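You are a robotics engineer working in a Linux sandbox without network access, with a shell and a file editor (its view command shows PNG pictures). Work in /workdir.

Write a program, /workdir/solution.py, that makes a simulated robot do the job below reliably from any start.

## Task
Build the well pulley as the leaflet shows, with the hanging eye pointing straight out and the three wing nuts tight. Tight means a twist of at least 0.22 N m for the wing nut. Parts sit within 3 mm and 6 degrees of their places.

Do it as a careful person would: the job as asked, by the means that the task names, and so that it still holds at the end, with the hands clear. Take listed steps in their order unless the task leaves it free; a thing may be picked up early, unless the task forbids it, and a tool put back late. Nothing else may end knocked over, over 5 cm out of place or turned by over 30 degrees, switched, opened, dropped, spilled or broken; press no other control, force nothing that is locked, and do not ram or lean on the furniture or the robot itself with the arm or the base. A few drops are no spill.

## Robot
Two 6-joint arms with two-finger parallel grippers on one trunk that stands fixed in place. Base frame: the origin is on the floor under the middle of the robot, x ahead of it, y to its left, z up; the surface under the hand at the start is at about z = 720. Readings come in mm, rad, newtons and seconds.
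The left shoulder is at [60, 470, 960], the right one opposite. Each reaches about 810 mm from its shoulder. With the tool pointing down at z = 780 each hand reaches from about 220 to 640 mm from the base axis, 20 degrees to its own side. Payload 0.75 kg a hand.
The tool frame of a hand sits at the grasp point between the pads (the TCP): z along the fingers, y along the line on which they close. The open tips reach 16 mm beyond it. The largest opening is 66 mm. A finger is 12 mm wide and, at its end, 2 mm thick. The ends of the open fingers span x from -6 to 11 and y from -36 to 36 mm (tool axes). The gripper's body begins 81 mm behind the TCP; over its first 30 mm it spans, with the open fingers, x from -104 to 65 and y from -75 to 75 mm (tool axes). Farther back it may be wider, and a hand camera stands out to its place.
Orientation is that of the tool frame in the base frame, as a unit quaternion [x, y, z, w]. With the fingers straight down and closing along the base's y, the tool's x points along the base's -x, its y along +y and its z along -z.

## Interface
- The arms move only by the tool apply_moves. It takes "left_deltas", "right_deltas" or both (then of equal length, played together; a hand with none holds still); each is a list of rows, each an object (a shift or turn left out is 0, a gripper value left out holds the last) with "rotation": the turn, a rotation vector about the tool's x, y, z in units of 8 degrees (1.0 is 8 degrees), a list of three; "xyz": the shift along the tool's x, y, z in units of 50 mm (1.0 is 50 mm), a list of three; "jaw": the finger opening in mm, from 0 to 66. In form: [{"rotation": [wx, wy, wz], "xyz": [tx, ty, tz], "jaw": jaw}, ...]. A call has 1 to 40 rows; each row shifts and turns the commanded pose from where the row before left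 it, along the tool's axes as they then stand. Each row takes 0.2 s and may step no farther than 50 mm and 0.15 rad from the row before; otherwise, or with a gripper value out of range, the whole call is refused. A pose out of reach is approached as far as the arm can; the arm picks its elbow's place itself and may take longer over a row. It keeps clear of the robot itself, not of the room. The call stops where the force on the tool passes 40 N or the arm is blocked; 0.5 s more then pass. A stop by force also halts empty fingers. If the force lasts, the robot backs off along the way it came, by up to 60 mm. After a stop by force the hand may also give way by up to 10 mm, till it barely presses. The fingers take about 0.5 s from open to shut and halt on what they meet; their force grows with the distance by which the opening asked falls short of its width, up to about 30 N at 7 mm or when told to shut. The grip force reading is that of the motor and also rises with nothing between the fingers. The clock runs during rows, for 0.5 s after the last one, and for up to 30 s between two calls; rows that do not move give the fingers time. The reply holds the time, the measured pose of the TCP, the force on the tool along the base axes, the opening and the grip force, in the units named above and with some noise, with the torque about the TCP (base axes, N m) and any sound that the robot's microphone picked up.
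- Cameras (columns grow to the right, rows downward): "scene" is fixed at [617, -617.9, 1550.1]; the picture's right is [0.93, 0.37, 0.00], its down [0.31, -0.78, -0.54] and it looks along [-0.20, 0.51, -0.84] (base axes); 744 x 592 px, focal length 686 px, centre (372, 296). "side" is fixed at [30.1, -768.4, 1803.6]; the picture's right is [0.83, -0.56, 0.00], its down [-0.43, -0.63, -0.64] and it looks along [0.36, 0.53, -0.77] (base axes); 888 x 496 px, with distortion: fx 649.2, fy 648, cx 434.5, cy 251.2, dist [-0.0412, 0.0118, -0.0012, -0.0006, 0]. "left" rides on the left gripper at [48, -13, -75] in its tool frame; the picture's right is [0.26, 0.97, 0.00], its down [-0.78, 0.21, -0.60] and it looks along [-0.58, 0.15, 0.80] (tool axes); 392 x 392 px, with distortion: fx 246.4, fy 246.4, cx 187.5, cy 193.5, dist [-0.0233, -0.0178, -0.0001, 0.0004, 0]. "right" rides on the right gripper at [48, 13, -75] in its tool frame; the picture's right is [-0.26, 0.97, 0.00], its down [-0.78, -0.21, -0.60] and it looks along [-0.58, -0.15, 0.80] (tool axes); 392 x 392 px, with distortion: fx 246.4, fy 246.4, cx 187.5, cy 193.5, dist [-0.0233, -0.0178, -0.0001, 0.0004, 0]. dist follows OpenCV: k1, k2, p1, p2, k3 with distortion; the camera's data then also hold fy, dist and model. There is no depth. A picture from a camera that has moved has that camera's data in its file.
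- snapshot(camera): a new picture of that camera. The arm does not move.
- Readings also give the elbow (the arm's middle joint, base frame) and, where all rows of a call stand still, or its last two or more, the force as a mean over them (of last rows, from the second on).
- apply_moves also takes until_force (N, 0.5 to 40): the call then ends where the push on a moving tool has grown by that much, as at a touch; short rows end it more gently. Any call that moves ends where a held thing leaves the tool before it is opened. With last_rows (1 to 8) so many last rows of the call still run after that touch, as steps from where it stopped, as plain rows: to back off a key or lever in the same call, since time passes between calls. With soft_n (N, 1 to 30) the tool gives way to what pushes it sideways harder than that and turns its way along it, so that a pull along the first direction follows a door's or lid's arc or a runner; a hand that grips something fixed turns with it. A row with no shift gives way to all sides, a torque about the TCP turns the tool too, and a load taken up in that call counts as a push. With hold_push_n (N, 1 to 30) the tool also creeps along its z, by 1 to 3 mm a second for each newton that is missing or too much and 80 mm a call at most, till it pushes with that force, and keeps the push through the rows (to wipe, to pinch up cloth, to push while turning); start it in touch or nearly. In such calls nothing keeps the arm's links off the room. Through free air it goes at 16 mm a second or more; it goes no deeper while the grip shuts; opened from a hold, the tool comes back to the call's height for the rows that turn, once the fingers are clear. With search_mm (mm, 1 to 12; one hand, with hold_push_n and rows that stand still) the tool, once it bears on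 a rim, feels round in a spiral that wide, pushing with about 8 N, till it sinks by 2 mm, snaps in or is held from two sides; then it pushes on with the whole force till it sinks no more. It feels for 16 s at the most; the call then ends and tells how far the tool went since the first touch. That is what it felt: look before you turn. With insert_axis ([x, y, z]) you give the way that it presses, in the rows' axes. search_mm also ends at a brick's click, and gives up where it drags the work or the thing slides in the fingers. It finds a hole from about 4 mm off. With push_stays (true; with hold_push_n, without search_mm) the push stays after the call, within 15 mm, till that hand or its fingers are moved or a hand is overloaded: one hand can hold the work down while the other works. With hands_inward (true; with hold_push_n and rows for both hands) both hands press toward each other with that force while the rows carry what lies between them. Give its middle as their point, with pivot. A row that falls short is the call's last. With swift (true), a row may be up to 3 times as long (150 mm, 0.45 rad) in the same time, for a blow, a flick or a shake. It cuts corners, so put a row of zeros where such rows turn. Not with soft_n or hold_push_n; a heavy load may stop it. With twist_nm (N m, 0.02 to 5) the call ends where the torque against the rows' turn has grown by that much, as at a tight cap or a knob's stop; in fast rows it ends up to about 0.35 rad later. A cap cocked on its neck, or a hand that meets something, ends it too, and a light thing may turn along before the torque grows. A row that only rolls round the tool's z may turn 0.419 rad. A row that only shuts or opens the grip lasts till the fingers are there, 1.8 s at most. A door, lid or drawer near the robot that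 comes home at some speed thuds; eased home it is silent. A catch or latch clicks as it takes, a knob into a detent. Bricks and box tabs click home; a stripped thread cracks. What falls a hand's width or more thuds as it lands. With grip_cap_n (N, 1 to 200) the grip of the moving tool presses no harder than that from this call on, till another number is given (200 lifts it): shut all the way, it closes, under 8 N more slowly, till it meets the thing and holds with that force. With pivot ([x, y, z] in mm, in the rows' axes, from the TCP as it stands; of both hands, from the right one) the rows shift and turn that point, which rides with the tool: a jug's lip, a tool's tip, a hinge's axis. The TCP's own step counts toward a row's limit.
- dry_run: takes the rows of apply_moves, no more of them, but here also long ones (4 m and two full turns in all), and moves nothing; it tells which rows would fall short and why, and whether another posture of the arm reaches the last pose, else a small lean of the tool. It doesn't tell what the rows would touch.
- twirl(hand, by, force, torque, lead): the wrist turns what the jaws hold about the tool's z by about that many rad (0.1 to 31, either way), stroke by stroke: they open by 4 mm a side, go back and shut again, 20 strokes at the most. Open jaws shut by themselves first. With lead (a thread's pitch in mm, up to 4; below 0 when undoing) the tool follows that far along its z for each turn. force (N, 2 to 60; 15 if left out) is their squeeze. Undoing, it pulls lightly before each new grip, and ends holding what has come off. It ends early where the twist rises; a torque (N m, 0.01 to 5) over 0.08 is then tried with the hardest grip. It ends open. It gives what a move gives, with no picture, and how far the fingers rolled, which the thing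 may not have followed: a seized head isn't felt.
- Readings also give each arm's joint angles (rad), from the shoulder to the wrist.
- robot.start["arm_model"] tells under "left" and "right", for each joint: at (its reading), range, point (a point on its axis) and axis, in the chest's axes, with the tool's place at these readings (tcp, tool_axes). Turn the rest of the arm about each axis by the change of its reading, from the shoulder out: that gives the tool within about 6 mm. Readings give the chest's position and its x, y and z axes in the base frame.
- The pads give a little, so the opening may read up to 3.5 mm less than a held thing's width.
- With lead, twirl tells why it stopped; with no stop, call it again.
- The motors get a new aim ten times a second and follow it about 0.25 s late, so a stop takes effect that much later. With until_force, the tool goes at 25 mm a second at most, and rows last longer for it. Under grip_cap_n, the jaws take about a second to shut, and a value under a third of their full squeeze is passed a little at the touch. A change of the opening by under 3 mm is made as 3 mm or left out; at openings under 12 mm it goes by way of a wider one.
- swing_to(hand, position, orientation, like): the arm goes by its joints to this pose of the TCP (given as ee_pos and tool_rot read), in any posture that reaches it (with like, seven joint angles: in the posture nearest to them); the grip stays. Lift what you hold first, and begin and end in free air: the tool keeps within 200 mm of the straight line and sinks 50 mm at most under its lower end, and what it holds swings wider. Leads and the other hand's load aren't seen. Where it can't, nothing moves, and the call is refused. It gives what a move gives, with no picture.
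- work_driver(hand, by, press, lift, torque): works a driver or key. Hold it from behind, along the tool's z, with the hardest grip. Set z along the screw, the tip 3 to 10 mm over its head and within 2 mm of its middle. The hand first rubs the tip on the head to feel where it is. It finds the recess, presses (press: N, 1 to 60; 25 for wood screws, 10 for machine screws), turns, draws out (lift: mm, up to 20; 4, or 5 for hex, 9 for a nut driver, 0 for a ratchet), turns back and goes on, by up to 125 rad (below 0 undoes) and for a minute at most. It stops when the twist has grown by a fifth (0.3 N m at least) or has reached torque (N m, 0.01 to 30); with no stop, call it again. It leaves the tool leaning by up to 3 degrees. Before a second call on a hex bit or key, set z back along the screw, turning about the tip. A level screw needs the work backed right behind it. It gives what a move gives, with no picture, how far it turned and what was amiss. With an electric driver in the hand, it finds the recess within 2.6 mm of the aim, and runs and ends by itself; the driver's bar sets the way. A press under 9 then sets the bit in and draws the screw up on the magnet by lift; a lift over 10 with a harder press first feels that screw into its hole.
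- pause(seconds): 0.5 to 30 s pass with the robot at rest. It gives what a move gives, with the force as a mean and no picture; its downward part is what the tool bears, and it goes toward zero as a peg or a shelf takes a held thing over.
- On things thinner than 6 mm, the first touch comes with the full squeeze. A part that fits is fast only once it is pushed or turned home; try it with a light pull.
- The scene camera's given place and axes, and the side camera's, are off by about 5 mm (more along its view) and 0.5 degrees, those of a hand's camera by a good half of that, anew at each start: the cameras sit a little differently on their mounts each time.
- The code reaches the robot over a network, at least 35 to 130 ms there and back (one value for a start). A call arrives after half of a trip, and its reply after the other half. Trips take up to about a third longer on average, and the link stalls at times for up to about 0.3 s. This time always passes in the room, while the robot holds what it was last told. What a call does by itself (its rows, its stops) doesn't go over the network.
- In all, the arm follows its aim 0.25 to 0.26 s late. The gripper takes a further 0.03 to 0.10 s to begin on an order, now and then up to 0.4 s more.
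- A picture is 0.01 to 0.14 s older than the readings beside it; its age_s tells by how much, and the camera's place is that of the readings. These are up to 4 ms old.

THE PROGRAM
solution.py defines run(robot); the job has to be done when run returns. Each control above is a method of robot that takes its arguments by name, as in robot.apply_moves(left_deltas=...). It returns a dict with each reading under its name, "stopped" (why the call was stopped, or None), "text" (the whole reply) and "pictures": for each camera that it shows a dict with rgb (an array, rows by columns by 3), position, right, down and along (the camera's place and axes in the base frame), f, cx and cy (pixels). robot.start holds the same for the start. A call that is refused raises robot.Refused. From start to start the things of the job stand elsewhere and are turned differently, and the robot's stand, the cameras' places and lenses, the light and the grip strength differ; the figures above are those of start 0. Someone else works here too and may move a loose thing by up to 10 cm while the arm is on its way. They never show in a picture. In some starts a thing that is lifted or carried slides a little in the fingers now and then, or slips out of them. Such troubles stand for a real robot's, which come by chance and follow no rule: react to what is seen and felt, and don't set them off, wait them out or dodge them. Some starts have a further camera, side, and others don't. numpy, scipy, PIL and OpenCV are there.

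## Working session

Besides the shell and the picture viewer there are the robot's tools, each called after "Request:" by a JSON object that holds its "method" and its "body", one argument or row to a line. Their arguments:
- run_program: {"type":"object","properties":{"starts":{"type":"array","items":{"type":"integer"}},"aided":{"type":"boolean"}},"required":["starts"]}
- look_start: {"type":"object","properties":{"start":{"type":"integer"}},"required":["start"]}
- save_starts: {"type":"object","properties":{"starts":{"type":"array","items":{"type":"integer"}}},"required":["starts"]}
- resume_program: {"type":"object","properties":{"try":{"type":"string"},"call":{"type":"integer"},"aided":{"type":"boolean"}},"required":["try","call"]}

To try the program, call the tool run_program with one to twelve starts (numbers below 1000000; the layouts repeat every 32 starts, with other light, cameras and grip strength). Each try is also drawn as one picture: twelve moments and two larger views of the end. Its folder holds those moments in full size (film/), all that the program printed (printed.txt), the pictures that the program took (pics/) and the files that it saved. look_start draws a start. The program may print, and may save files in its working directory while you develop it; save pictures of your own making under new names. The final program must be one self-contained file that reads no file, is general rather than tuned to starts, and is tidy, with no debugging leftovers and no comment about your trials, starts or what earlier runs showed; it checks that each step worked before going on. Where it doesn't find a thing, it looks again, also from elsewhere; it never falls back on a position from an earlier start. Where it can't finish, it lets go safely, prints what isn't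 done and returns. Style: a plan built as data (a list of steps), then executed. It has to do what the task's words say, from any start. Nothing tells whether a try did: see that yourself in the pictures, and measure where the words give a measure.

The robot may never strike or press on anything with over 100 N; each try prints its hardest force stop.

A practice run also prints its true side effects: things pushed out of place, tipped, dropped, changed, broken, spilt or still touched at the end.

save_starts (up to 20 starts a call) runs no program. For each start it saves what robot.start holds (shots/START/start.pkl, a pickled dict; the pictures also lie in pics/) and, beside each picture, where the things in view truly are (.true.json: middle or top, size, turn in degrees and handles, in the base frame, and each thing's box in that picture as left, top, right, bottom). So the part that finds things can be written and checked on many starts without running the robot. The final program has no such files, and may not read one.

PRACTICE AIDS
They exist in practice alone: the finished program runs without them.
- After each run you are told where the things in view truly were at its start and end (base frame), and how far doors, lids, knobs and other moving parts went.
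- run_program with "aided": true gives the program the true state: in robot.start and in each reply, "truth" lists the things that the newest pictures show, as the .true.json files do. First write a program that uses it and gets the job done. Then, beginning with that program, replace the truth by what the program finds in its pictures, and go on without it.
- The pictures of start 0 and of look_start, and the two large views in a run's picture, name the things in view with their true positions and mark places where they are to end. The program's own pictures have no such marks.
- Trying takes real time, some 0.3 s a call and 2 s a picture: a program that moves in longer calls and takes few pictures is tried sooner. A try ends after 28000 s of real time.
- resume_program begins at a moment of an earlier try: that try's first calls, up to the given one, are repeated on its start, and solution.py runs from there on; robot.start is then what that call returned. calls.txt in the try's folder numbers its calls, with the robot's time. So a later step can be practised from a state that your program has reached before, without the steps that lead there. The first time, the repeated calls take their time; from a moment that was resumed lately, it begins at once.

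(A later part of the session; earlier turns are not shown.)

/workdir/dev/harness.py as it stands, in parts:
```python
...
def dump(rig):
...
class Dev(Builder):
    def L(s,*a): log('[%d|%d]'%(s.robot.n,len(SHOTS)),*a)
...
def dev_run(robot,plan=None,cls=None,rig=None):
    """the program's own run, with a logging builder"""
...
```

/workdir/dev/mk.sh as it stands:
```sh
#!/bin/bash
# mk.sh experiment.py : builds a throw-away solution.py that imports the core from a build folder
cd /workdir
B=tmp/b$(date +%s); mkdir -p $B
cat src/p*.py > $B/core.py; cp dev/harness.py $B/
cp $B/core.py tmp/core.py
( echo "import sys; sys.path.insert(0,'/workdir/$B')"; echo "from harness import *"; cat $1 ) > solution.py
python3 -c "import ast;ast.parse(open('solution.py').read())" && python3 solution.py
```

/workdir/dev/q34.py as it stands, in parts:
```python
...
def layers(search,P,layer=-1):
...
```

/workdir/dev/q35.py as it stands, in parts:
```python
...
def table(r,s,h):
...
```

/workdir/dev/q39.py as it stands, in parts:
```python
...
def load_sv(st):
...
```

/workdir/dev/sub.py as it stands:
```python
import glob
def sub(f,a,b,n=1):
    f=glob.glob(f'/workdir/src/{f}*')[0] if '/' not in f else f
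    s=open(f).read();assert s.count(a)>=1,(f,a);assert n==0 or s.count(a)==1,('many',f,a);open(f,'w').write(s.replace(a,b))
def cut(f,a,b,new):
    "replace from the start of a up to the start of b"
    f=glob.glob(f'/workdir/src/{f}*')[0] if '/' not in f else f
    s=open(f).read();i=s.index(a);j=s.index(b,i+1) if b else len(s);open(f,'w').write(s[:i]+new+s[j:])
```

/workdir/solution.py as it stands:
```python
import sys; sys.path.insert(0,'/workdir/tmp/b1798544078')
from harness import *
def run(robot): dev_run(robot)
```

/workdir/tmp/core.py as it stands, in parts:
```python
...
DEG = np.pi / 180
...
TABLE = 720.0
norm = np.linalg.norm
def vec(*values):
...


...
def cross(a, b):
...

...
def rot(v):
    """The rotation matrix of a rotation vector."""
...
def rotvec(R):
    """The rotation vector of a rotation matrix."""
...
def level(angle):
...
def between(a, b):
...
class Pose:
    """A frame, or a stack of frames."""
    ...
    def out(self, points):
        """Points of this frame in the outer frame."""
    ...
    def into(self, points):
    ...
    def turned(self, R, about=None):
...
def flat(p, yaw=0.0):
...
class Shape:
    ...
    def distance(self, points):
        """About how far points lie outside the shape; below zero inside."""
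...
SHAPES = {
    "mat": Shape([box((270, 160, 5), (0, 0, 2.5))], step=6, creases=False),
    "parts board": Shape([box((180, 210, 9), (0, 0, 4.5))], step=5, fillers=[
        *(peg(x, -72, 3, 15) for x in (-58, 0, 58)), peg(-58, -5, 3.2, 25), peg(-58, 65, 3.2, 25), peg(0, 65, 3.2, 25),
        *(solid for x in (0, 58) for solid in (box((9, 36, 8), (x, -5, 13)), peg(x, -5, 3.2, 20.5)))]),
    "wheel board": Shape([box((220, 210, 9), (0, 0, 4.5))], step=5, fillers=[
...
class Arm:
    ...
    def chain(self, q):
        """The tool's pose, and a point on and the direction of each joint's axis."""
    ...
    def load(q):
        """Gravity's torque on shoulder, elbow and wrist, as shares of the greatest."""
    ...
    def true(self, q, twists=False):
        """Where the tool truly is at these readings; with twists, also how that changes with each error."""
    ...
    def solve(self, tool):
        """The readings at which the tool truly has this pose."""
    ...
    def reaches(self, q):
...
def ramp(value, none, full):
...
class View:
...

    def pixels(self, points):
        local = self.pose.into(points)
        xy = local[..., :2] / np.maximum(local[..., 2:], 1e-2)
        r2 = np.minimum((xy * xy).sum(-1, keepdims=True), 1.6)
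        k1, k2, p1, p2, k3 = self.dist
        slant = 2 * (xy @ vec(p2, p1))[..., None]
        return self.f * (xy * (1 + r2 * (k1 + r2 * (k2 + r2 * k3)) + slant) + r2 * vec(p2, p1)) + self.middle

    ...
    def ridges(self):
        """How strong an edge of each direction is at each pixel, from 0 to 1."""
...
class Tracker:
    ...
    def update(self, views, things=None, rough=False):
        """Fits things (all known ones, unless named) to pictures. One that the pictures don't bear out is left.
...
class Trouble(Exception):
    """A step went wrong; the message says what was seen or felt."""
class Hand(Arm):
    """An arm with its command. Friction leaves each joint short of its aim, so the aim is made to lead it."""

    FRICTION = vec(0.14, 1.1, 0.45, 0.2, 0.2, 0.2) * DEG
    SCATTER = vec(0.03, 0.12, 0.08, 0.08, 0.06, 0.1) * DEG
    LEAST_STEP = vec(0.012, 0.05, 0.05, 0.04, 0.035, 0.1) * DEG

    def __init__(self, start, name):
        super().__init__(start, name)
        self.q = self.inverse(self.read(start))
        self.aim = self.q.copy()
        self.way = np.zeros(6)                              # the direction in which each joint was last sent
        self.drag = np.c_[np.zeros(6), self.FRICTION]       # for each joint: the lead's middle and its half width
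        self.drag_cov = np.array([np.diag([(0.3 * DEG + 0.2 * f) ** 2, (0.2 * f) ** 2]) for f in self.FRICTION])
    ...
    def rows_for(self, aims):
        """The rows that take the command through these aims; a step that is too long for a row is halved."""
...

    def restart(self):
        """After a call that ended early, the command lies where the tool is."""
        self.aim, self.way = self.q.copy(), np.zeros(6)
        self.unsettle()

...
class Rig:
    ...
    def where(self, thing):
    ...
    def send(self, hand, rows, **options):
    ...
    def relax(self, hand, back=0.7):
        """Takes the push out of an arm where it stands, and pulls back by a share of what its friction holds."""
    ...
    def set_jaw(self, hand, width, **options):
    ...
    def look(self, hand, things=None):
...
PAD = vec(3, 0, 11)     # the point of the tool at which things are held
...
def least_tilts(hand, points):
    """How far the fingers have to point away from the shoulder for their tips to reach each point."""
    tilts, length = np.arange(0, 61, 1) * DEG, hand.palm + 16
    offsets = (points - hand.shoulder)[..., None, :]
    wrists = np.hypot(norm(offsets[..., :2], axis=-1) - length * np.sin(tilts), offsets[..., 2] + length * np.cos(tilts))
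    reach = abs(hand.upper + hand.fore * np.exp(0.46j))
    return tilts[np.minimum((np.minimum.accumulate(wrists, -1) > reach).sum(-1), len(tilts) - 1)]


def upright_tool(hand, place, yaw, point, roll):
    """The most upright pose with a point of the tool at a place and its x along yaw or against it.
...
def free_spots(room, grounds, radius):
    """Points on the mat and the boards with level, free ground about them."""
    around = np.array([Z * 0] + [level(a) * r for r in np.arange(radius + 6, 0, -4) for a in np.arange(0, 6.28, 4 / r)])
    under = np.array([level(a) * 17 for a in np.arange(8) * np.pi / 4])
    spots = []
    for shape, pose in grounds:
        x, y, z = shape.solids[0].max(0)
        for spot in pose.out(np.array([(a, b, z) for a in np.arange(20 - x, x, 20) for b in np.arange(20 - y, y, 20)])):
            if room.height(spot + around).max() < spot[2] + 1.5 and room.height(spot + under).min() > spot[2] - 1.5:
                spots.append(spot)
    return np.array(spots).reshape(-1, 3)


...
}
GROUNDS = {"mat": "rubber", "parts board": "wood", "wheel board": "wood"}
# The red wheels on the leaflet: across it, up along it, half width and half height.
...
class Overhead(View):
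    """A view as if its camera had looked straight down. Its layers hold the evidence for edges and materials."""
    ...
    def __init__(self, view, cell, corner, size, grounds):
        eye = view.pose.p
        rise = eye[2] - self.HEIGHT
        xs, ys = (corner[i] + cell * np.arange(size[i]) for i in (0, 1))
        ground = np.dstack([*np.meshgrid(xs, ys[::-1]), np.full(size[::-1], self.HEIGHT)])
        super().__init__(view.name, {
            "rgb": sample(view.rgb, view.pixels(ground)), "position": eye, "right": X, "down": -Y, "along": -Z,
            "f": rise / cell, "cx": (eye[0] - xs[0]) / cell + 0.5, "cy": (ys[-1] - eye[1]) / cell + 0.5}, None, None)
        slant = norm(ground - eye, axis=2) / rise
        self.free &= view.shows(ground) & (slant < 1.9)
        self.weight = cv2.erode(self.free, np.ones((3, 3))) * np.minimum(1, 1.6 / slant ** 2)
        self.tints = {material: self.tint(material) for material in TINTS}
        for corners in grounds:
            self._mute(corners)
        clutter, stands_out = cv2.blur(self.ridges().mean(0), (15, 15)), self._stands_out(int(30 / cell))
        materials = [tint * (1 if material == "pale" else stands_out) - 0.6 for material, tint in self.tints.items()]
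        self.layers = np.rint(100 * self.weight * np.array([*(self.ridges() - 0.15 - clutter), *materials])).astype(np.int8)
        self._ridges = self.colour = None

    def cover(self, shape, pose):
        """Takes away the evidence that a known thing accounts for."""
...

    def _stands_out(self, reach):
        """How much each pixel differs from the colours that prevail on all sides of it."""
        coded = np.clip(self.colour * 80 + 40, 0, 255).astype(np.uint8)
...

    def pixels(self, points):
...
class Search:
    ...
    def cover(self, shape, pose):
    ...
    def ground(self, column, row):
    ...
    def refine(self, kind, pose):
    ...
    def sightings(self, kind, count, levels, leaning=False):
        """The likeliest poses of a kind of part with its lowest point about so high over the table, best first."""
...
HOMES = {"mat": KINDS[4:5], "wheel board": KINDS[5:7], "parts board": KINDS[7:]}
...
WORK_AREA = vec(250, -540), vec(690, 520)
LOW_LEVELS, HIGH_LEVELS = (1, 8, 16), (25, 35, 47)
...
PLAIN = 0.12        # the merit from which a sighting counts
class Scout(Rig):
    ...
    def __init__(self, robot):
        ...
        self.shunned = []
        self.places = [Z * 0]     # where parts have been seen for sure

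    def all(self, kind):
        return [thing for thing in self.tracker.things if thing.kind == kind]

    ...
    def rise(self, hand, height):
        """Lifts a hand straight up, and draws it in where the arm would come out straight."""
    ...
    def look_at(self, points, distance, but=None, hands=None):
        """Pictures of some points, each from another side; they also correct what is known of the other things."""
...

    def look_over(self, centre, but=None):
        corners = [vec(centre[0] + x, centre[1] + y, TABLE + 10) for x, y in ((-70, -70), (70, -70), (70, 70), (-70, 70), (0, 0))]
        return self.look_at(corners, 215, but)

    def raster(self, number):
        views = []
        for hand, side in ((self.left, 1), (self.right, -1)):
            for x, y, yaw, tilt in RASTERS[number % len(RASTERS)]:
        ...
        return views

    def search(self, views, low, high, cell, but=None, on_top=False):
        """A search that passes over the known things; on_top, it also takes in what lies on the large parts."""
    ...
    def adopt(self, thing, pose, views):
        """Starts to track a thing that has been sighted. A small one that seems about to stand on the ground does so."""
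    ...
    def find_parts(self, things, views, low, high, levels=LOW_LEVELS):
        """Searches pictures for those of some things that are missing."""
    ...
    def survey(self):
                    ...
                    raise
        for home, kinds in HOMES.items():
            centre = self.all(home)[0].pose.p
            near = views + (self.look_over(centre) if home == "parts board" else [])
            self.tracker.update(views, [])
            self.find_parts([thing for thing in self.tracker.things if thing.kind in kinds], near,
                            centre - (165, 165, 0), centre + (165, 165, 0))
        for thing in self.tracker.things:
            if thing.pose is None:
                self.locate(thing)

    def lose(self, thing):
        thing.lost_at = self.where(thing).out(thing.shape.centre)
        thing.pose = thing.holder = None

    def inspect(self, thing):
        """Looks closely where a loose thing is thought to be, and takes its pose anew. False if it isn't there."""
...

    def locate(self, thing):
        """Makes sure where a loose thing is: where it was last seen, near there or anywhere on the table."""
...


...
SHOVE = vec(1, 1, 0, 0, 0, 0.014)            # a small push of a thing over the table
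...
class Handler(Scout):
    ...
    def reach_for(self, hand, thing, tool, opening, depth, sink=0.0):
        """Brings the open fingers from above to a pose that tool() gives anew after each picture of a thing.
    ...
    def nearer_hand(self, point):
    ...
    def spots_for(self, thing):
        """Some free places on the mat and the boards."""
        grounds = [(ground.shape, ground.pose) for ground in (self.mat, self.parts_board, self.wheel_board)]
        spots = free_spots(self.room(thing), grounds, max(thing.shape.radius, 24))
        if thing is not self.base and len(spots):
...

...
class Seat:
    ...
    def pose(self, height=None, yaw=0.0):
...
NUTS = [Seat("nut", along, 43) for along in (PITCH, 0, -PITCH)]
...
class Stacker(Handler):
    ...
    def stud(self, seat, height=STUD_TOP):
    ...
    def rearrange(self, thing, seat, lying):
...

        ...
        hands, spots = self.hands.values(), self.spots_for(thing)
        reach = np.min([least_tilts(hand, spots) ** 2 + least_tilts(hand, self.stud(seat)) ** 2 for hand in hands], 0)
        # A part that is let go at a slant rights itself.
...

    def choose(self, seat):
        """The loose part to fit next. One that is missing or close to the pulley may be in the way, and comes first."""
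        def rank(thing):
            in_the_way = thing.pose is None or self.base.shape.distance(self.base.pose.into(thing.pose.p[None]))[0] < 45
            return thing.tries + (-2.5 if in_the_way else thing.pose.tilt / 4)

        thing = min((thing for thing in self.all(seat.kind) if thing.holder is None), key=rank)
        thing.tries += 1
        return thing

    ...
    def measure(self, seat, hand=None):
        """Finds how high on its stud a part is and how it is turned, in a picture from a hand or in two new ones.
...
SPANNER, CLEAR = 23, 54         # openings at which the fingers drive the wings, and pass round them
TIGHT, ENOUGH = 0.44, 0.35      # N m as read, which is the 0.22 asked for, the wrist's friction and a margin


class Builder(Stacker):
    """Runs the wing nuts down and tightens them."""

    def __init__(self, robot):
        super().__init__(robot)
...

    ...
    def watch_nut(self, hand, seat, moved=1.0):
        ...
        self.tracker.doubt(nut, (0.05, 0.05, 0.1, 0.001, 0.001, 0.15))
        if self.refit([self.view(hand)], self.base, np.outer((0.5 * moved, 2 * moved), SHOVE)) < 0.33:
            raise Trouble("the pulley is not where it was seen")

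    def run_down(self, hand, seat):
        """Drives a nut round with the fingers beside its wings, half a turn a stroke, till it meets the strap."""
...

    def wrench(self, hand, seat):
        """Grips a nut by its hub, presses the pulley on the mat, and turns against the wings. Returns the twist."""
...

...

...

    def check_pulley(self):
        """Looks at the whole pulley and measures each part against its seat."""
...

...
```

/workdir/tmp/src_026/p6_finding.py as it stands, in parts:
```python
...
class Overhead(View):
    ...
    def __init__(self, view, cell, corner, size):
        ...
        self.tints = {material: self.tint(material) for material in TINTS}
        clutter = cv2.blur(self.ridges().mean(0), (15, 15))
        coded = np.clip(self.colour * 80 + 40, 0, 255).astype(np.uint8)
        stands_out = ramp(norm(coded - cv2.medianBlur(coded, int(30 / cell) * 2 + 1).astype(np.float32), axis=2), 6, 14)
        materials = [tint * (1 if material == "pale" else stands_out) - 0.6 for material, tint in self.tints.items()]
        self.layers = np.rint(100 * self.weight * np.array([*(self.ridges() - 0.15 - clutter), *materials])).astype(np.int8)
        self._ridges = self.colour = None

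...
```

View /workdir/tmp/a.png

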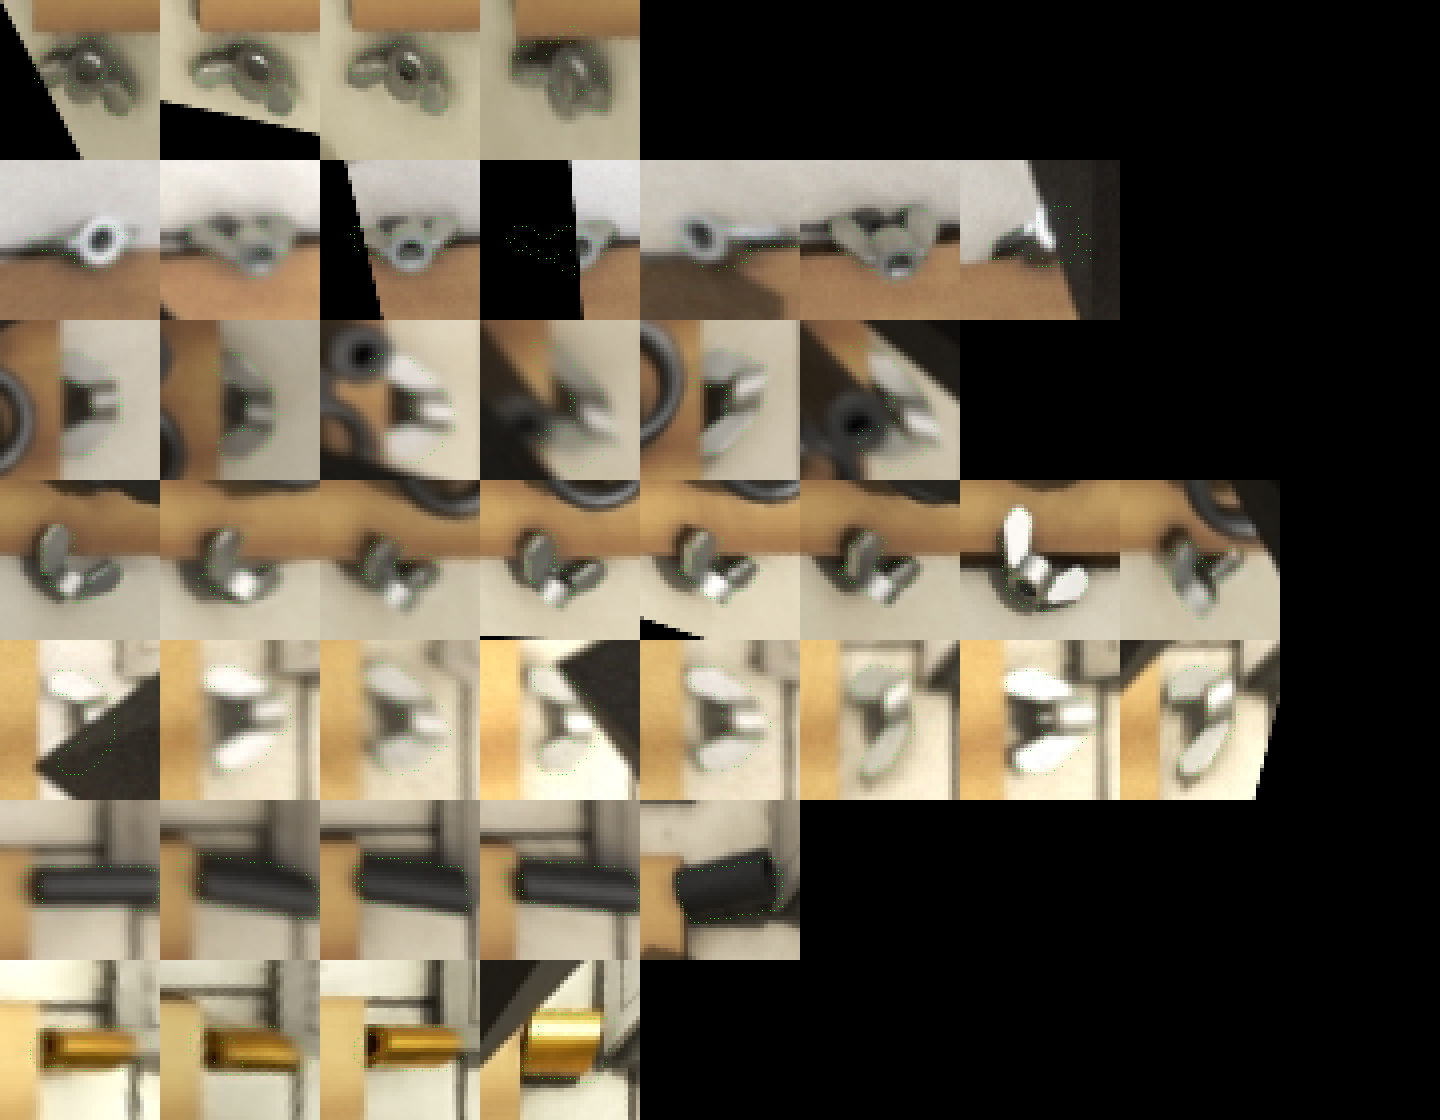

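```bash
cd /workdir/dev; cat > q41.py <<'E'
from q39 import *
import core
V=[(0,1),(.4,0),(.4,1),(.6,0),(.6,1)]
def so_old(self,reach):
    coded = np.clip(self.colour * 80 + 40, 0, 255).astype(np.uint8)
    return ramp(norm(coded - cv2.medianBlur(coded, 2*reach+1).astype(np.float32), axis=2), 6, 14)
new=Overhead._stands_out
def both(self,reach):
    self.so=[so_old(self,reach),new(self,reach)];self.grey=self.tints['grey'].copy();return self.so[1]
Overhead._stands_out=both
sts=sorted(int(f.split('_')[-1][:-4]) for f in glob.glob('/workdir/tmp/sv_*.pkl'))[int(sys.argv[1])::2]
for st in sts:
    rig,views,T=load_sv(st);out=[];c=rig.parts_board.pose.p;search=rig.search(views,c-165,c+165,1.5)
    for kind in ('eye','washer','bush','sleeve'):
        for t in T:
            if KIND[t['name']][0]==kind:
                if kind=='eye': s=search.sightings('eye',2,LOW_LEVELS)[0]
                else:
                    P=vec(*t['centre']);Rs=[rot(Z*(t['yaw']+a)*DEG)@rot(X*sg*t['tilt']*DEG) for sg in(1,-1) for a in (0,90)]
                    s=max((search.refine(kind,Pose(P-R@SHAPES[kind].centre,R)) for R in Rs),key=lambda s:s.merit)
                search.cover(SHAPES[kind],s.pose)
    for floor,k in V:
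        for o in search.overheads:
            covered=(o.tints['grey']==0)&(o.grey>0)
            o.layers[-1]=np.where(covered,o.layers[-1],np.rint(100*o.weight*(o.grey*(floor+(1-floor)*o.so[k])-.6)))
        tr=[vec(*t['centre']) for t in T if t['name']=='wing nut'];good=[];bad=[0]
        for s in search.sightings('nut',12,LOW_LEVELS):
            p=s.pose.out(SHAPES['nut'].centre);d=[norm((p-t)[:2]) for t in tr];d0=[norm((p-t['centre'])[:2]) for t in T if t['name']=='wing nut']
            if d and min(d)<9: good.append(s.merit);tr.pop(int(np.argmin(d)))
            elif min(d0)>20: bad.append(s.merit)
        g=min(good+[-.09]*len(tr));out.append('%2.0f/%2.0f r%d'%(100*g,100*max(bad),(np.array(bad)>g).sum()))
    print('%3d'%st,' | '.join(out),flush=True)
E
time (python3 q41.py 0 > ../tmp/o0 2>&1 & python3 q41.py 1 > ../tmp/o1 2>&1; wait); cat ../tmp/o0 ../tmp/o1 | sort -n
```

```text
  3 10/ 9 r0 | 16/11 r0 | 14/10 r0 | 17/11 r0 | 15/ 9 r0
  4 17/11 r0 | 20/11 r0 | 18/11 r0 | 21/11 r0 | 19/11 r0
 12 10/ 6 r0 | 16/ 7 r0 | 13/ 6 r0 | 16/ 7 r0 | 13/ 6 r0
 20 11/ 7 r0 | 16/ 9 r0 | 16/ 7 r0 | 17/ 7 r0 | 16/ 7 r0
 21 16/ 7 r0 | 20/ 6 r0 | 18/ 7 r0 | 21/ 7 r0 | 19/ 7 r0
 34 10/ 5 r0 | 14/10 r0 | 13/10 r0 | 16/10 r0 | 14/10 r0
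 35 18/ 8 r0 | 20/13 r0 | 18/ 8 r0 | 18/12 r0 | 18/ 8 r0
 38 18/ 6 r0 | 20/ 7 r0 | 19/ 7 r0 | 20/ 7 r0 | 18/ 8 r0
 44 12/ 5 r0 | 16/ 5 r0 | 14/ 5 r0 | 16/ 8 r0 | 15/ 6 r0
 49 22/10 r0 | 22/13 r0 | 22/13 r0 | 22/13 r0 | 22/13 r0
 52 14/ 7 r0 | 15/ 7 r0 | 14/ 7 r0 | 15/ 7 r0 | 15/ 7 r0
 53 18/ 5 r0 | 19/ 6 r0 | 18/ 6 r0 | 19/ 6 r0 | 19/ 6 r0
 68 16/11 r0 | 18/14 r0 | 16/13 r0 | 18/13 r0 | 17/11 r0
 96 15/ 6 r0 | 18/ 9 r0 | 16/ 9 r0 | 19/ 9 r0 | 18/ 8 r0
 97  6/ 8 r4 |  9/11 r2 |  8/ 9 r2 | 10/11 r1 | 10/ 9 r0
101  6/11 r1 | 10/11 r1 |  8/11 r1 | 11/ 6 r0 | 10/10 r0
103 14/10 r0 | 18/11 r0 | 17/11 r0 | 17/11 r0 | 17/11 r0
105 16/ 5 r0 | 18/ 5 r0 | 18/ 6 r0 | 18/ 5 r0 | 18/ 7 r0
106 14/ 5 r0 | 17/ 8 r0 | 16/ 6 r0 | 17/ 8 r0 | 17/ 7 r0
121 22/ 6 r0 | 23/ 7 r0 | 23/ 7 r0 | 23/ 8 r0 | 23/ 7 r0
124 19/13 r0 | 19/12 r0 | 20/12 r0 | 19/13 r0 | 20/11 r0
140  8/ 5 r0 | 14/ 6 r0 | 10/ 7 r0 | 14/ 7 r0 | 12/ 6 r0
142 -9/ 8 r11 |  9/11 r1 | -9/10 r11 | 11/11 r0 | 10/10 r1
151 17/ 5 r0 | 19/ 7 r0 | 18/ 7 r0 | 20/ 7 r0 | 19/ 8 r0
real	8m56.701s
user	17m27.900s
sys	0m2.160s
```

```bash
cd /workdir/dev; python3 - <<'E'
import json,glob,numpy as np
for s in range(32):
    T={}
    for f in glob.glob(f'/workdir/shots/{s}/**/*.true.json',recursive=True):
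        d=json.load(open(f));d=d if isinstance(d,list) else next(v for v in d.values() if isinstance(v,list))
        for t in d: T[t['name'],tuple(t.get('centre',t.get('top',(0,0,0))))]=t
    kit=('mat','board','strap','washer','bush','sleeve','wheel','eye','nut','leaflet')
    g=lambda n:[ (tuple(int(c) for c in k[1][:2]),int(t['yaw'])) for k,t in T.items() if n in k[0]][:1]
    print(s,g('mat'),g('parts board'),g('wheel board'),[(k[0][:12],tuple(int(c) for c in k[1][:2])) for k,t in T.items() if not any(w in k[0] for w in kit)])
E
```

```text
0 [((557, -28), -89)] [((515, -290), -90)] [((509, 278), -88)] [('blue t-shirt', (563, -656))]
1 [((439, -83), -100)] [((415, -340), -90)] [((422, 211), -90)] []
2 [((565, -25), -90)] [((515, -290), -90)] [((505, 258), -80)] [('blue t-shirt', (563, -656))]
3 [((422, -42), -90)] [((415, -290), -90)] [((401, 281), -87)] [('blue t-shirt', (464, -656))]
4 [((554, -31), -90)] [((515, -290), -90)] [((531, 258), -90)] [('blue t-shirt', (564, -656))]
5 [((515, -25), -90)] [((458, -287), -85)] [((470, 279), -88)] []
6 [((441, -82), -90)] [((397, -344), -87)] [((423, 217), -95)] []
7 [((533, -90), -88)] [((515, -340), -90)] [((501, 222), -94)] [('blue t-shirt', (563, -706))]
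8 [((515, 25), -90)] [((465, -240), -90)] [((473, 334), -84)] [('blue t-shirt', (513, -606))]
9 [((515, 25), -90)] [((465, -240), -90)] [((466, 318), -94)] []
10 [((465, -75), -90)] [((408, -340), -93)] [((424, 234), -95)] [('blue t-shirt', (464, -706))]
11 [((451, -48), -89)] [((415, -290), -90)] [((419, 280), -94)] [('blue t-shirt', (463, -656))]
12 [((515, 75), -90)] [((465, -190), -90)] [((465, 360), -90)] []
13 [((496, -35), -89)] [((465, -290), -90)] [] [('blue t-shirt', (513, -656))]
14 [((446, -88), -91)] [((415, -340), -90)] [((425, 225), -94)] [('blue t-shirt', (464, -706))]
15 [((465, 75), -90)] [((415, -190), -90)] [((402, 370), -76)] []
16 [((465, -75), -90)] [((408, -339), -89)] [((432, 210), -90)] [('blue t-shirt', (464, -706))]
17 [((547, -39), -83)] [((515, -290), -90)] [((517, 291), -91)] []
18 [((524, -37), -85)] [((515, -290), -90)] [((503, 283), -96)] [('blue t-shirt', (564, -656))]
19 [((435, -85), -89)] [((415, -340), -90)] [((414, 225), -86)] [('blue t-shirt', (463, -706))]
20 [((465, 25), -90)] [((422, -240), -86)] [((421, 326), -85)] []
21 [((465, -25), -90)] [((415, -290), -90)] [((430, 259), -90)] [('blue t-shirt', (463, -656))]
22 [((507, -29), -89)] [((464, -289), -87)] [((478, 273), -88)] [('blue t-shirt', (514, -656))]
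23 [((565, -25), -90)] [((525, -291), -92)] [((500, 262), -98)] []
24 [((515, -25), -90)] [((468, -284), -92)] [((464, 283), -91)] [('blue t-shirt', (514, -656))]
25 [((565, 25), -90)] [((515, -240), -90)] [((514, 336), -81)] []
26 [((454, 2), -90)] [((415, -240), -90)] [((382, 310), -88)] [('blue t-shirt', (463, -606))]
27 [((515, -25), -90)] [((479, -291), -90)] [((465, 282), -96)] [('blue t-shirt', (514, -656))]
28 [((493, 12), -85)] [((465, -240), -90)] [((465, 329), -94)] [('blue t-shirt', (514, -606))]
29 [((465, -75), -90)] [((415, -340), -90)] [((403, 221), -88)] [('blue t-shirt', (464, -706))]
30 [((465, -75), -90)] [((415, -340), -90)] [((422, 219), -96)] [('blue t-shirt', (464, -706))]
31 [((446, -89), -85)] [((415, -343), -89)] [((422, 207), -95)] [('blue t-shirt', (463, -706))]
```

```bash
cd /workdir/dev; cat > e3.py <<'E'
from sub import *
# finding
cut('p6','    def _stands_out(self','    def pixels(self, points):\n        offsets','')
cut('p6','        clutter, stands_out =','        self.layers =','''        clutter = cv2.blur(self.ridges().mean(0), (15, 15))
        coded = np.clip(self.colour * 80 + 40, 0, 255).astype(np.uint8)
        stands_out = ramp(norm(coded - cv2.medianBlur(coded, int(30 / cell) * 2 + 1).astype(np.float32), axis=2), 6, 14)
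        materials = [tint * (1 - (1 - stands_out) * (1 - BLENDS.get(material, 0))) - 0.6 for material, tint in self.tints.items()]
''')
sub('p6','GROUNDS = {','BLENDS = {"pale": 1.0, "grey": 0.6}     # how far a material may look like the table about it\nGROUNDS = {')
cut('p7','    def locate(self','','''    def candidates(self, thing, views, area):
        """Sightings of a missing thing: the plain ones as they are found, and then the best of the faint ones."""
        def promise(sighting):
            place = sighting.pose.out(thing.shape.centre)
            return sighting.merit - 0.4 * PLAIN * sum(norm(place - other) < 12 for other in self.refuted)

        faint = []
        for levels, on_top in ((LOW_LEVELS, False), (HIGH_LEVELS, True), (LOW_LEVELS, True)):
            found = sorted(self.search(views, *area, 1.5, thing, on_top).sightings(thing.kind, 9, levels), key=promise)
            for _ in range(2):
                if found and promise(found[-1]) > PLAIN:
                    yield found.pop()
            faint += found
        for _ in range(3):
            faint.sort(key=promise)
            if faint and promise(faint[-1]) > 0.3 * PLAIN:
                yield faint.pop()

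    def locate(self, thing):
        """Makes sure where a loose thing is: where it was last seen, near there or anywhere on the table."""
        if thing.pose is not None and self.inspect(thing):
            return
        last = thing.lost_at
        for number in range(3):
            views = self.raster(number) if number else self.look_over(last)
            for sighting in self.candidates(thing, views, WORK_AREA if number else (last - 165, last + 165)):
                self.adopt(thing, sighting.pose, views)
                if self.inspect(thing):
                    return
                self.refuted.append(sighting.pose.out(thing.shape.centre))
        thing.lost_at = last
        raise Trouble(f"the {thing.kind} is nowhere to be seen")
''')
sub('p7','''        self.places = [Z * 0]     # where parts have been seen for sure
''','''        self.places = [Z * 0]     # where parts have been seen for sure
        self.refuted = []         # and where a closer look has shown none
        self.overviews = 0
''')
cut('p7','    def look_over(self','    def raster(self','''    def look_over(self, centre, but=None):
        """Pictures of the table about a place, each time from other sides."""
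        middle, turn = vec(*centre[:2], TABLE + 10), 0.6 * self.overviews
        self.overviews += 1
        return self.look_at([middle + 100 * level(turn + angle * DEG) for angle in (-135, -45, 45, 135)] + [middle], 215, but)

''')
cut('p7','        for home, kinds in HOMES.items():','    def lose(self','''        for home, kinds in HOMES.items():
            centre, things = self.all(home)[0].pose.p, [thing for thing in self.tracker.things if thing.kind in kinds]
            near = views + (self.look_over(centre) if home == "parts board" else [])
            self.tracker.update(views, [])
            self.find_parts(things, near, centre - (165, 165, 0), centre + (165, 165, 0))
            for thing in things:
                thing.lost_at = centre
        for thing in self.tracker.things:
            # A part that is still missing is looked for again when its turn comes.
            with suppress(Trouble):
                if thing.pose is None:
                    self.locate(thing)

''')
cut('p9a','    def choose(self','        thing = min(','''    def choose(self, seat):
        """The loose part to fit next. One that is close to the pulley may be in the way, and comes first."""
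        def rank(thing):
            place, tilt, near = (thing.lost_at, np.pi, 90) if thing.pose is None else (thing.pose.p, thing.pose.tilt, 45)
            in_the_way = self.base.shape.distance(self.base.pose.into(place[None]))[0] < near
            return thing.tries + (-2.5 if in_the_way else tilt / 4)

''')
# places
sub('p5','''    """Points on the mat and the boards with level, free ground about them."""''','''    """Points with level, free ground about them, on some grounds that are given by a top corner and a pose."""''')
sub('p5','''    for shape, pose in grounds:
        x, y, z = shape.solids[0].max(0)
''','''    for (x, y, z), pose in grounds:
''')
cut('p8','        """Some free places on','        spots = free_spots','''        """Some free places on the mat, on the boards, and on the table in front of the mat, which both hands reach."""
        grounds = [(ground.shape.solids[0].max(0), ground.pose) for ground in (self.mat, self.parts_board, self.wheel_board)]
        grounds.append(((115, 40, 0), self.mat.pose @ flat((0, -130, 0))))
''')
sub('p9a','least_tilts(hand, spots) ** 2 + least_tilts(hand, self.stud(seat)) ** 2 for','least_tilts(hand, spots) ** 2 + (least_tilts(hand, self.stud(seat)) / 0.7) ** 4 for')
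sub('p5','''    reach = abs(hand.upper + hand.fore * np.exp(0.46j))
    return tilts[np.minimum((np.minimum.accumulate(wrists, -1) > reach).sum(-1), len(tilts) - 1)]''','''    reach = np.abs(hand.upper + hand.fore * np.exp(1j * np.maximum(0.66 - 0.55 * tilts, 0.46)))
    return tilts[np.minimum((np.minimum.accumulate(wrists - reach, -1) > 0).sum(-1), len(tilts) - 1)]''')
sub('p9b','np.outer((0.5 * moved, 2 * moved), SHOVE)) < 0.33','np.outer(vec(0.5, 2, 6) * moved, SHOVE), 0.55) < 0.33')
# pressing
sub('p4','''    LEAST_STEP =''','''    STIFFNESS = vec(170, 480, 420, 70, 100, 11.5)     # N m for each rad that a joint is short of its aim
    LEAST_STEP =''')
sub('p4','''    def restart(self):''','''    def strained(self, goal, point, harder):
        """The aim that adds a step toward a pose to what the arm strives for, and presses a point down so many N harder."""
        tool, points, axes = self.chain(self.q)
        step = self.solve(goal) - self.solve(self.tool) - harder * cross(axes, tool.out(point) - points)[:, 2] / 1000 / self.STIFFNESS
        before, self.way = self.way, np.where(np.abs(step) > self.LEAST_STEP, np.sign(step), self.way)
        return np.clip(self.aim + step + self.drag[:, 1] * (self.way - before), self.LOW - 0.04, self.HIGH + 0.025)

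    def restart(self):''')
cut('p9b','    def wrench(self','    def check_pulley','''    def bear_down(self, hand, goal, press):
        """A step toward a pose, which also brings the downward force nearer to press. Returns the twist."""
        lack = press - hand.force[2]
        self.send(hand, hand.rows_for([hand.strained(goal, PAD, np.clip(0.6 * lack, -6, 6) * (abs(lack) > 3))]) + [{}] * 2)
        return -hand.torque @ hand.tool.axis

    def grip_hub(self, hand, seat):
        nut = self.seated[seat]

        def tool():
            halfway = upright_tool(hand, self.stud(seat, seat.height + 9.3), self.where(nut).yaw - 0.65, PAD, 0)
            return halfway.turned(rot(Z * 0.35), self.stud(seat))

        self.reach_for(hand, nut, tool, 27, 16)
        self.set_jaw(hand, 0)
        if not 12 < hand.width < 22:
            raise Trouble(f"the fingers shut to {hand.width} mm on the nut's hub")
        self.relax(hand, 0)

    def leave_hub(self, hand, seat, turn):
        nut = self.seated[seat]
        nut.pose = nut.pose.turned(rot(Z * turn))
        self.relax(hand, 0)
        self.set_jaw(hand, 30)
        self.rise(hand, 40)
        self.watch_nut(hand, seat, 3)

    def wrench(self, hand, seat):
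        """Grips a nut by its hub, presses the pulley on the mat, and turns against the wings. Returns the twist."""
        self.grip_hub(hand, seat)
        start, twists, best = hand.tool, [0.0, 0.0], [0.0]
        for _ in range(8):
            if hand.force[2] < PRESS - 3 and hand.tool.p[2] > start.p[2] - 3:
                self.bear_down(hand, hand.tool, PRESS + 4)
        while len(best) < 42 and best[-1] < TIGHT:
            goal = hand.tool.turned(rot(-Z * (0.06 if best[-1] < 0.3 else 0.04)), self.stud(seat))
            # Where the twist rises no more, the pulley is turning on the mat.
            if not hand.reaches(hand.solve(goal)) or len(best) > 7 and 0.35 < best[-1] < best[-7] + 0.02:
                break
            twists.append(self.bear_down(hand, goal, PRESS))
            best.append(max(best[-1], np.mean(twists[-3:])))
        self.leave_hub(hand, seat, rotvec(hand.tool.R @ start.R.T)[2] * 0.9)
        return best[-1]

    def tighten(self, seat):
        hand, nut = self.nearer_hand(self.stud(seat)), self.seated[seat]
        if self.twists.get(seat, 0) < 0.3:
            self.run_down(hand, seat)
        for rounds in range(5):
            self.twists[seat] = self.wrench(hand, seat)
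            if self.twists[seat] > TIGHT - 0.03 * rounds:
                break
        else:
            raise Trouble(f"the nut took only {self.twists[seat]:.2f} N m")
        if not any(self.measure(seat, each) and nut.pose.p[2] < seat.height + 3 for each in (hand, None)):
            raise Trouble("the nut is not seen down on the strap")

''')
cut('p9b','TIGHT, ENOUGH','\n\n\nclass Builder','''TIGHT = 0.52                    # N m as read, which is the 0.22 asked for, friction and a margin
PRESS = 24.0                    # N, which keeps the pulley from turning with the nut''')
E
python3 e3.py; cd ..; cat > exp/torque.py <<'E'
class Exp(Dev):
    def angles(s,seat):
        tr=s.robot.truth;b=[t for t in tr if t['name']=='studded strap']
        n=min((t for t in tr if t['name']=='wing nut'),key=lambda t:norm(vec(*t['centre'])-s.stud(seat)),default=None)
        return (n['yaw']-b[0]['yaw'],b[0]['yaw'],b[0]['centre'][0],b[0]['centre'][1]) if b and n else (0,0,0,0)
    def bear_down(s,hand,goal,press):
        t=Dev.bear_down(s,hand,goal,press)
        s.trace.append((s.robot.n,press,t,(hand.aim-hand.q-hand.drag[:,0])[5]*11.5,hand.force[2],*s.angles(s.at),hand.tool.p[2],hand.q[5]/DEG,hand.width,between(hand.tool.axis,-Z)/DEG,*hand.force[:2]));return t
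    def grip_hub(s,hand,seat):
        s.at=seat;Dev.grip_hub(s,hand,seat);s.trace=[];s.traces.append((seat.along,hand.name,s.trace));s.L(' hub',s.base.pose.into(hand.tool.out(Z*16))-X*seat.along)
    traces=[]
    def probe(s,hand,seat,script):
        s.grip_hub(hand,seat);start=hand.tool;q5=hand.q[5]
        for press,way,count,until in script:
            for _ in range(8):
                if abs(hand.force[2]-press)>3: s.bear_down(hand,hand.tool,press+np.sign(press-hand.force[2])*2)
            tw=[0,0]
            for _ in range(count):
                goal=hand.tool.turned(rot(-Z*way*.05),s.stud(seat))
                if not hand.reaches(hand.solve(goal)): break
                tw.append(s.bear_down(hand,goal,press))
                if np.mean(tw[-3:])>until: break
                if len(s.trace)>9 and abs(s.trace[-1][6]-s.trace[-9][6])>7: break
        s.look(hand,[s.base]);s.L(' hub after',s.base.pose.into(hand.tool.out(Z*16))-X*seat.along)
        s.leave_hub(hand,seat,q5-hand.q[5]);s.measure(seat)
    def tighten(s,seat):
        Dev.tighten(s,seat);hand=s.nearer_hand(s.stud(seat));s.L(' TIGHT',s.twists[seat])
        if seat in s.probed: return
        s.probed.append(seat)
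        if seat is NUTS[0]:
            s.probe(hand,seat,[(24,-1,30,9)]);s.probe(hand,seat,[(24,-1,30,9)])
            s.probe(hand,seat,[(24,1,8,9),(24,-1,8,9),(10,1,8,9),(10,-1,8,9),(2,1,8,9),(2,-1,8,9),(31,1,8,9),(31,-1,8,9)])
            for _ in range(4):
                s.probe(hand,seat,[(10,1,30,.28)])
                if np.mean([x[2] for x in s.trace[-3:]])>.25: break
            s.probe(hand,seat,[(10,1,3,9),(30,1,3,9),(10,1,3,9),(30,1,40,.75)])
        else: s.probe(hand,seat,[(30,1,40,.9)])
    probed=[]
def run(robot):
    try: dev_run(robot,cls=Exp)
    finally: pickle.dump(Exp.traces,open('traces.pkl','wb'))
E
dev/mk.sh exp/torque.py; cd dev; python3 q26.py "range(0,32,3)" 2>&1 | cut -c1-200 | tail -12
```

```text
0 base [557. -28.] c0 42 min 22 -> [499. -37.] y-89 c22 tilts L[41 23 10] R[ 0 10 23] was:r0.5 bus:r0.8 whe:l0.9 was:r0.5 sle:r1.5 eye:r0.0 dri:l2.8
3 base [422. -42.] c0 6 min 2 tilts L[28 12  0] R[ 0  0 11] was:r0.2 bus:r0.5 whe:l0.3 was:r0.1 sle:r0.9 eye:r0.0 dri:l0.6
6 base [441. -82.] c0 12 min 3 -> [383. -74.] y-90 c3 tilts L[31 14  0] R[0 0 0] was:r0.2 bus:r0.5 whe:l0.3 was:r0.1 eye:r0.4 dri:l0.7
9 base [515.  25.] c0 29 min 14 -> [457.  33.] y-90 c14 tilts L[17  4  0] R[ 3 15 32] was:r0.8 bus:r1.0 whe:l0.1 was:r0.9 sle:r2.0 eye:r0.1 dri:l0.2
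12 base [515.  75.] c0 37 min 14 -> [457.  35.] y-90 c14 tilts L[17  4  0] R[ 3 16 32] was:r0.8 whe:l0.1 was:r0.8 eye:r0.1 dri:l0.1
15 base [465.  75.] c0 24 min 8 -> [407.  51.] y-90 c8 tilts L[7 0 0] R[ 0 12 28] was:r0.6 bus:r0.8 whe:l0.0 was:r0.7 sle:r1.7 eye:r0.0 dri:l0.0
18 base [524. -37.] c0 28 min 14 -> [466. -42.] y-85 c14 tilts L[37 18  5] R[ 0  4 16] was:r0.3 bus:r0.6 whe:l0.6 was:r0.2 sle:r1.0 eye:r0.0 dri:l1.0
21 base [465. -25.] c0 16 min 5 -> [407. -41.] y-90 c5 tilts L[26 10  0] R[0 0 9] was:r0.2 bus:r0.5 whe:l0.3 was:r0.1 sle:r0.7 eye:r0.0 dri:l0.6
24 base [515. -25.] c0 27 min 12 -> [457. -33.] y-90 c12 tilts L[32 15  3] R[ 0  4 17] was:r0.3 bus:r0.6 whe:l0.5 was:r0.2 eye:r0.0 dri:l0.8
27 base [515. -25.] c0 27 min 12 -> [457. -33.] y-90 c12 tilts L[32 15  3] R[ 0  4 17] was:r0.3 bus:r0.6 whe:l0.5 was:r0.2 sle:r1.1 eye:r0.0 dri:l0.8
30 base [465. -75.] c0 19 min 4 -> [407. -91.] y-90 c4 tilts L[39 20  6] R[0 0 0] was:r0.2 bus:r0.5 whe:l0.7 was:r0.1 eye:r0.0 dri:l1.1
```

```bash
cd /workdir; ls; ls src exp dev; cat exp/torque.py; wc -l src/*.py solution.py
```

```text
dev
exp
pics
runs
shots
solution.py
src
start0
tmp
truth_all.txt
dev:
an1.py
build.py
cal1.py
e1.py
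e2.py
e3.py
ed1.py
ed2.py
ed3.py
ed4.py
ed5.py
f1.py
f2.py
f3.py
f4.py
fit0.py
harness.py
joints.py
kin.py
lib.py
mk.sh
offline.py
ortho0.py
q.py
q2.py
q20.py
q21.py
q22.py
q23.py
q24.py
q25.py
q26.py
q27.py
q28.py
q29.py
q3.py
q30.py
q31.py
q32.py
q33.py
q34.py
q35.py
q36.py
q37.py
q38.py
q39.py
q4.py
q40.py
q41.py
q5.py
q6.py
q7.py
q8.py
r39.sh
ramp.py
rv.py
shapefit.py
sub.py
t.py
t1.py
vis0.py

exp:
e1.py
e10.py
e11.py
e2.py
e3.py
e4.py
e5.py
e6.py
e7.py
e8.py
e9.py
full.py
shake.py
strip.py
torque.py

src:
p1_geometry.py
p2_arm.py
p3_vision.py
p4_motion.py
p5_planning.py
p6_finding.py
p7_scout.py
p8_handling.py
p9a_building.py
p9b_screwing.py
p9c_plan.py
class Exp(Dev):
    def angles(s,seat):
        tr=s.robot.truth;b=[t for t in tr if t['name']=='studded strap']
        n=min((t for t in tr if t['name']=='wing nut'),key=lambda t:norm(vec(*t['centre'])-s.stud(seat)),default=None)
        return (n['yaw']-b[0]['yaw'],b[0]['yaw'],b[0]['centre'][0],b[0]['centre'][1]) if b and n else (0,0,0,0)
    def bear_down(s,hand,goal,press):
        t=Dev.bear_down(s,hand,goal,press)
        s.trace.append((s.robot.n,press,t,(hand.aim-hand.q-hand.drag[:,0])[5]*11.5,hand.force[2],*s.angles(s.at),hand.tool.p[2],hand.q[5]/DEG,hand.width,between(hand.tool.axis,-Z)/DEG,*hand.force[:2]));return t
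    def grip_hub(s,hand,seat):
        s.at=seat;Dev.grip_hub(s,hand,seat);s.trace=[];s.traces.append((seat.along,hand.name,s.trace));s.L(' hub',s.base.pose.into(hand.tool.out(Z*16))-X*seat.along)
    traces=[]
    def probe(s,hand,seat,script):
        s.grip_hub(hand,seat);start=hand.tool;q5=hand.q[5]
        for press,way,count,until in script:
            for _ in range(8):
                if abs(hand.force[2]-press)>3: s.bear_down(hand,hand.tool,press+np.sign(press-hand.force[2])*2)
            tw=[0,0]
            for _ in range(count):
                goal=hand.tool.turned(rot(-Z*way*.05),s.stud(seat))
                if not hand.reaches(hand.solve(goal)): break
                tw.append(s.bear_down(hand,goal,press))
                if np.mean(tw[-3:])>until: break
                if len(s.trace)>9 and abs(s.trace[-1][6]-s.trace[-9][6])>7: break
        s.look(hand,[s.base]);s.L(' hub after',s.base.pose.into(hand.tool.out(Z*16))-X*seat.along)
        s.leave_hub(hand,seat,q5-hand.q[5]);s.measure(seat)
    def tighten(s,seat):
        Dev.tighten(s,seat);hand=s.nearer_hand(s.stud(seat));s.L(' TIGHT',s.twists[seat])
        if seat in s.probed: return
        s.probed.append(seat)
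        if seat is NUTS[0]:
            s.probe(hand,seat,[(24,-1,30,9)]);s.probe(hand,seat,[(24,-1,30,9)])
            s.probe(hand,seat,[(24,1,8,9),(24,-1,8,9),(10,1,8,9),(10,-1,8,9),(2,1,8,9),(2,-1,8,9),(31,1,8,9),(31,-1,8,9)])
            for _ in range(4):
                s.probe(hand,seat,[(10,1,30,.28)])
                if np.mean([x[2] for x in s.trace[-3:]])>.25: break
            s.probe(hand,seat,[(10,1,3,9),(30,1,3,9),(10,1,3,9),(30,1,40,.75)])
        else: s.probe(hand,seat,[(30,1,40,.9)])
    probed=[]
def run(robot):
    try: dev_run(robot,cls=Exp)
    finally: pickle.dump(Exp.traces,open('traces.pkl','wb'))
   302 src/p1_geometry.py
   127 src/p2_arm.py
   451 src/p3_vision.py
   213 src/p4_motion.py
   325 src/p5_planning.py
   276 src/p6_finding.py
   291 src/p7_scout.py
   223 src/p8_handling.py
   343 src/p9a_building.py
   135 src/p9b_screwing.py
    64 src/p9c_plan.py
    43 solution.py
  2793 total
```

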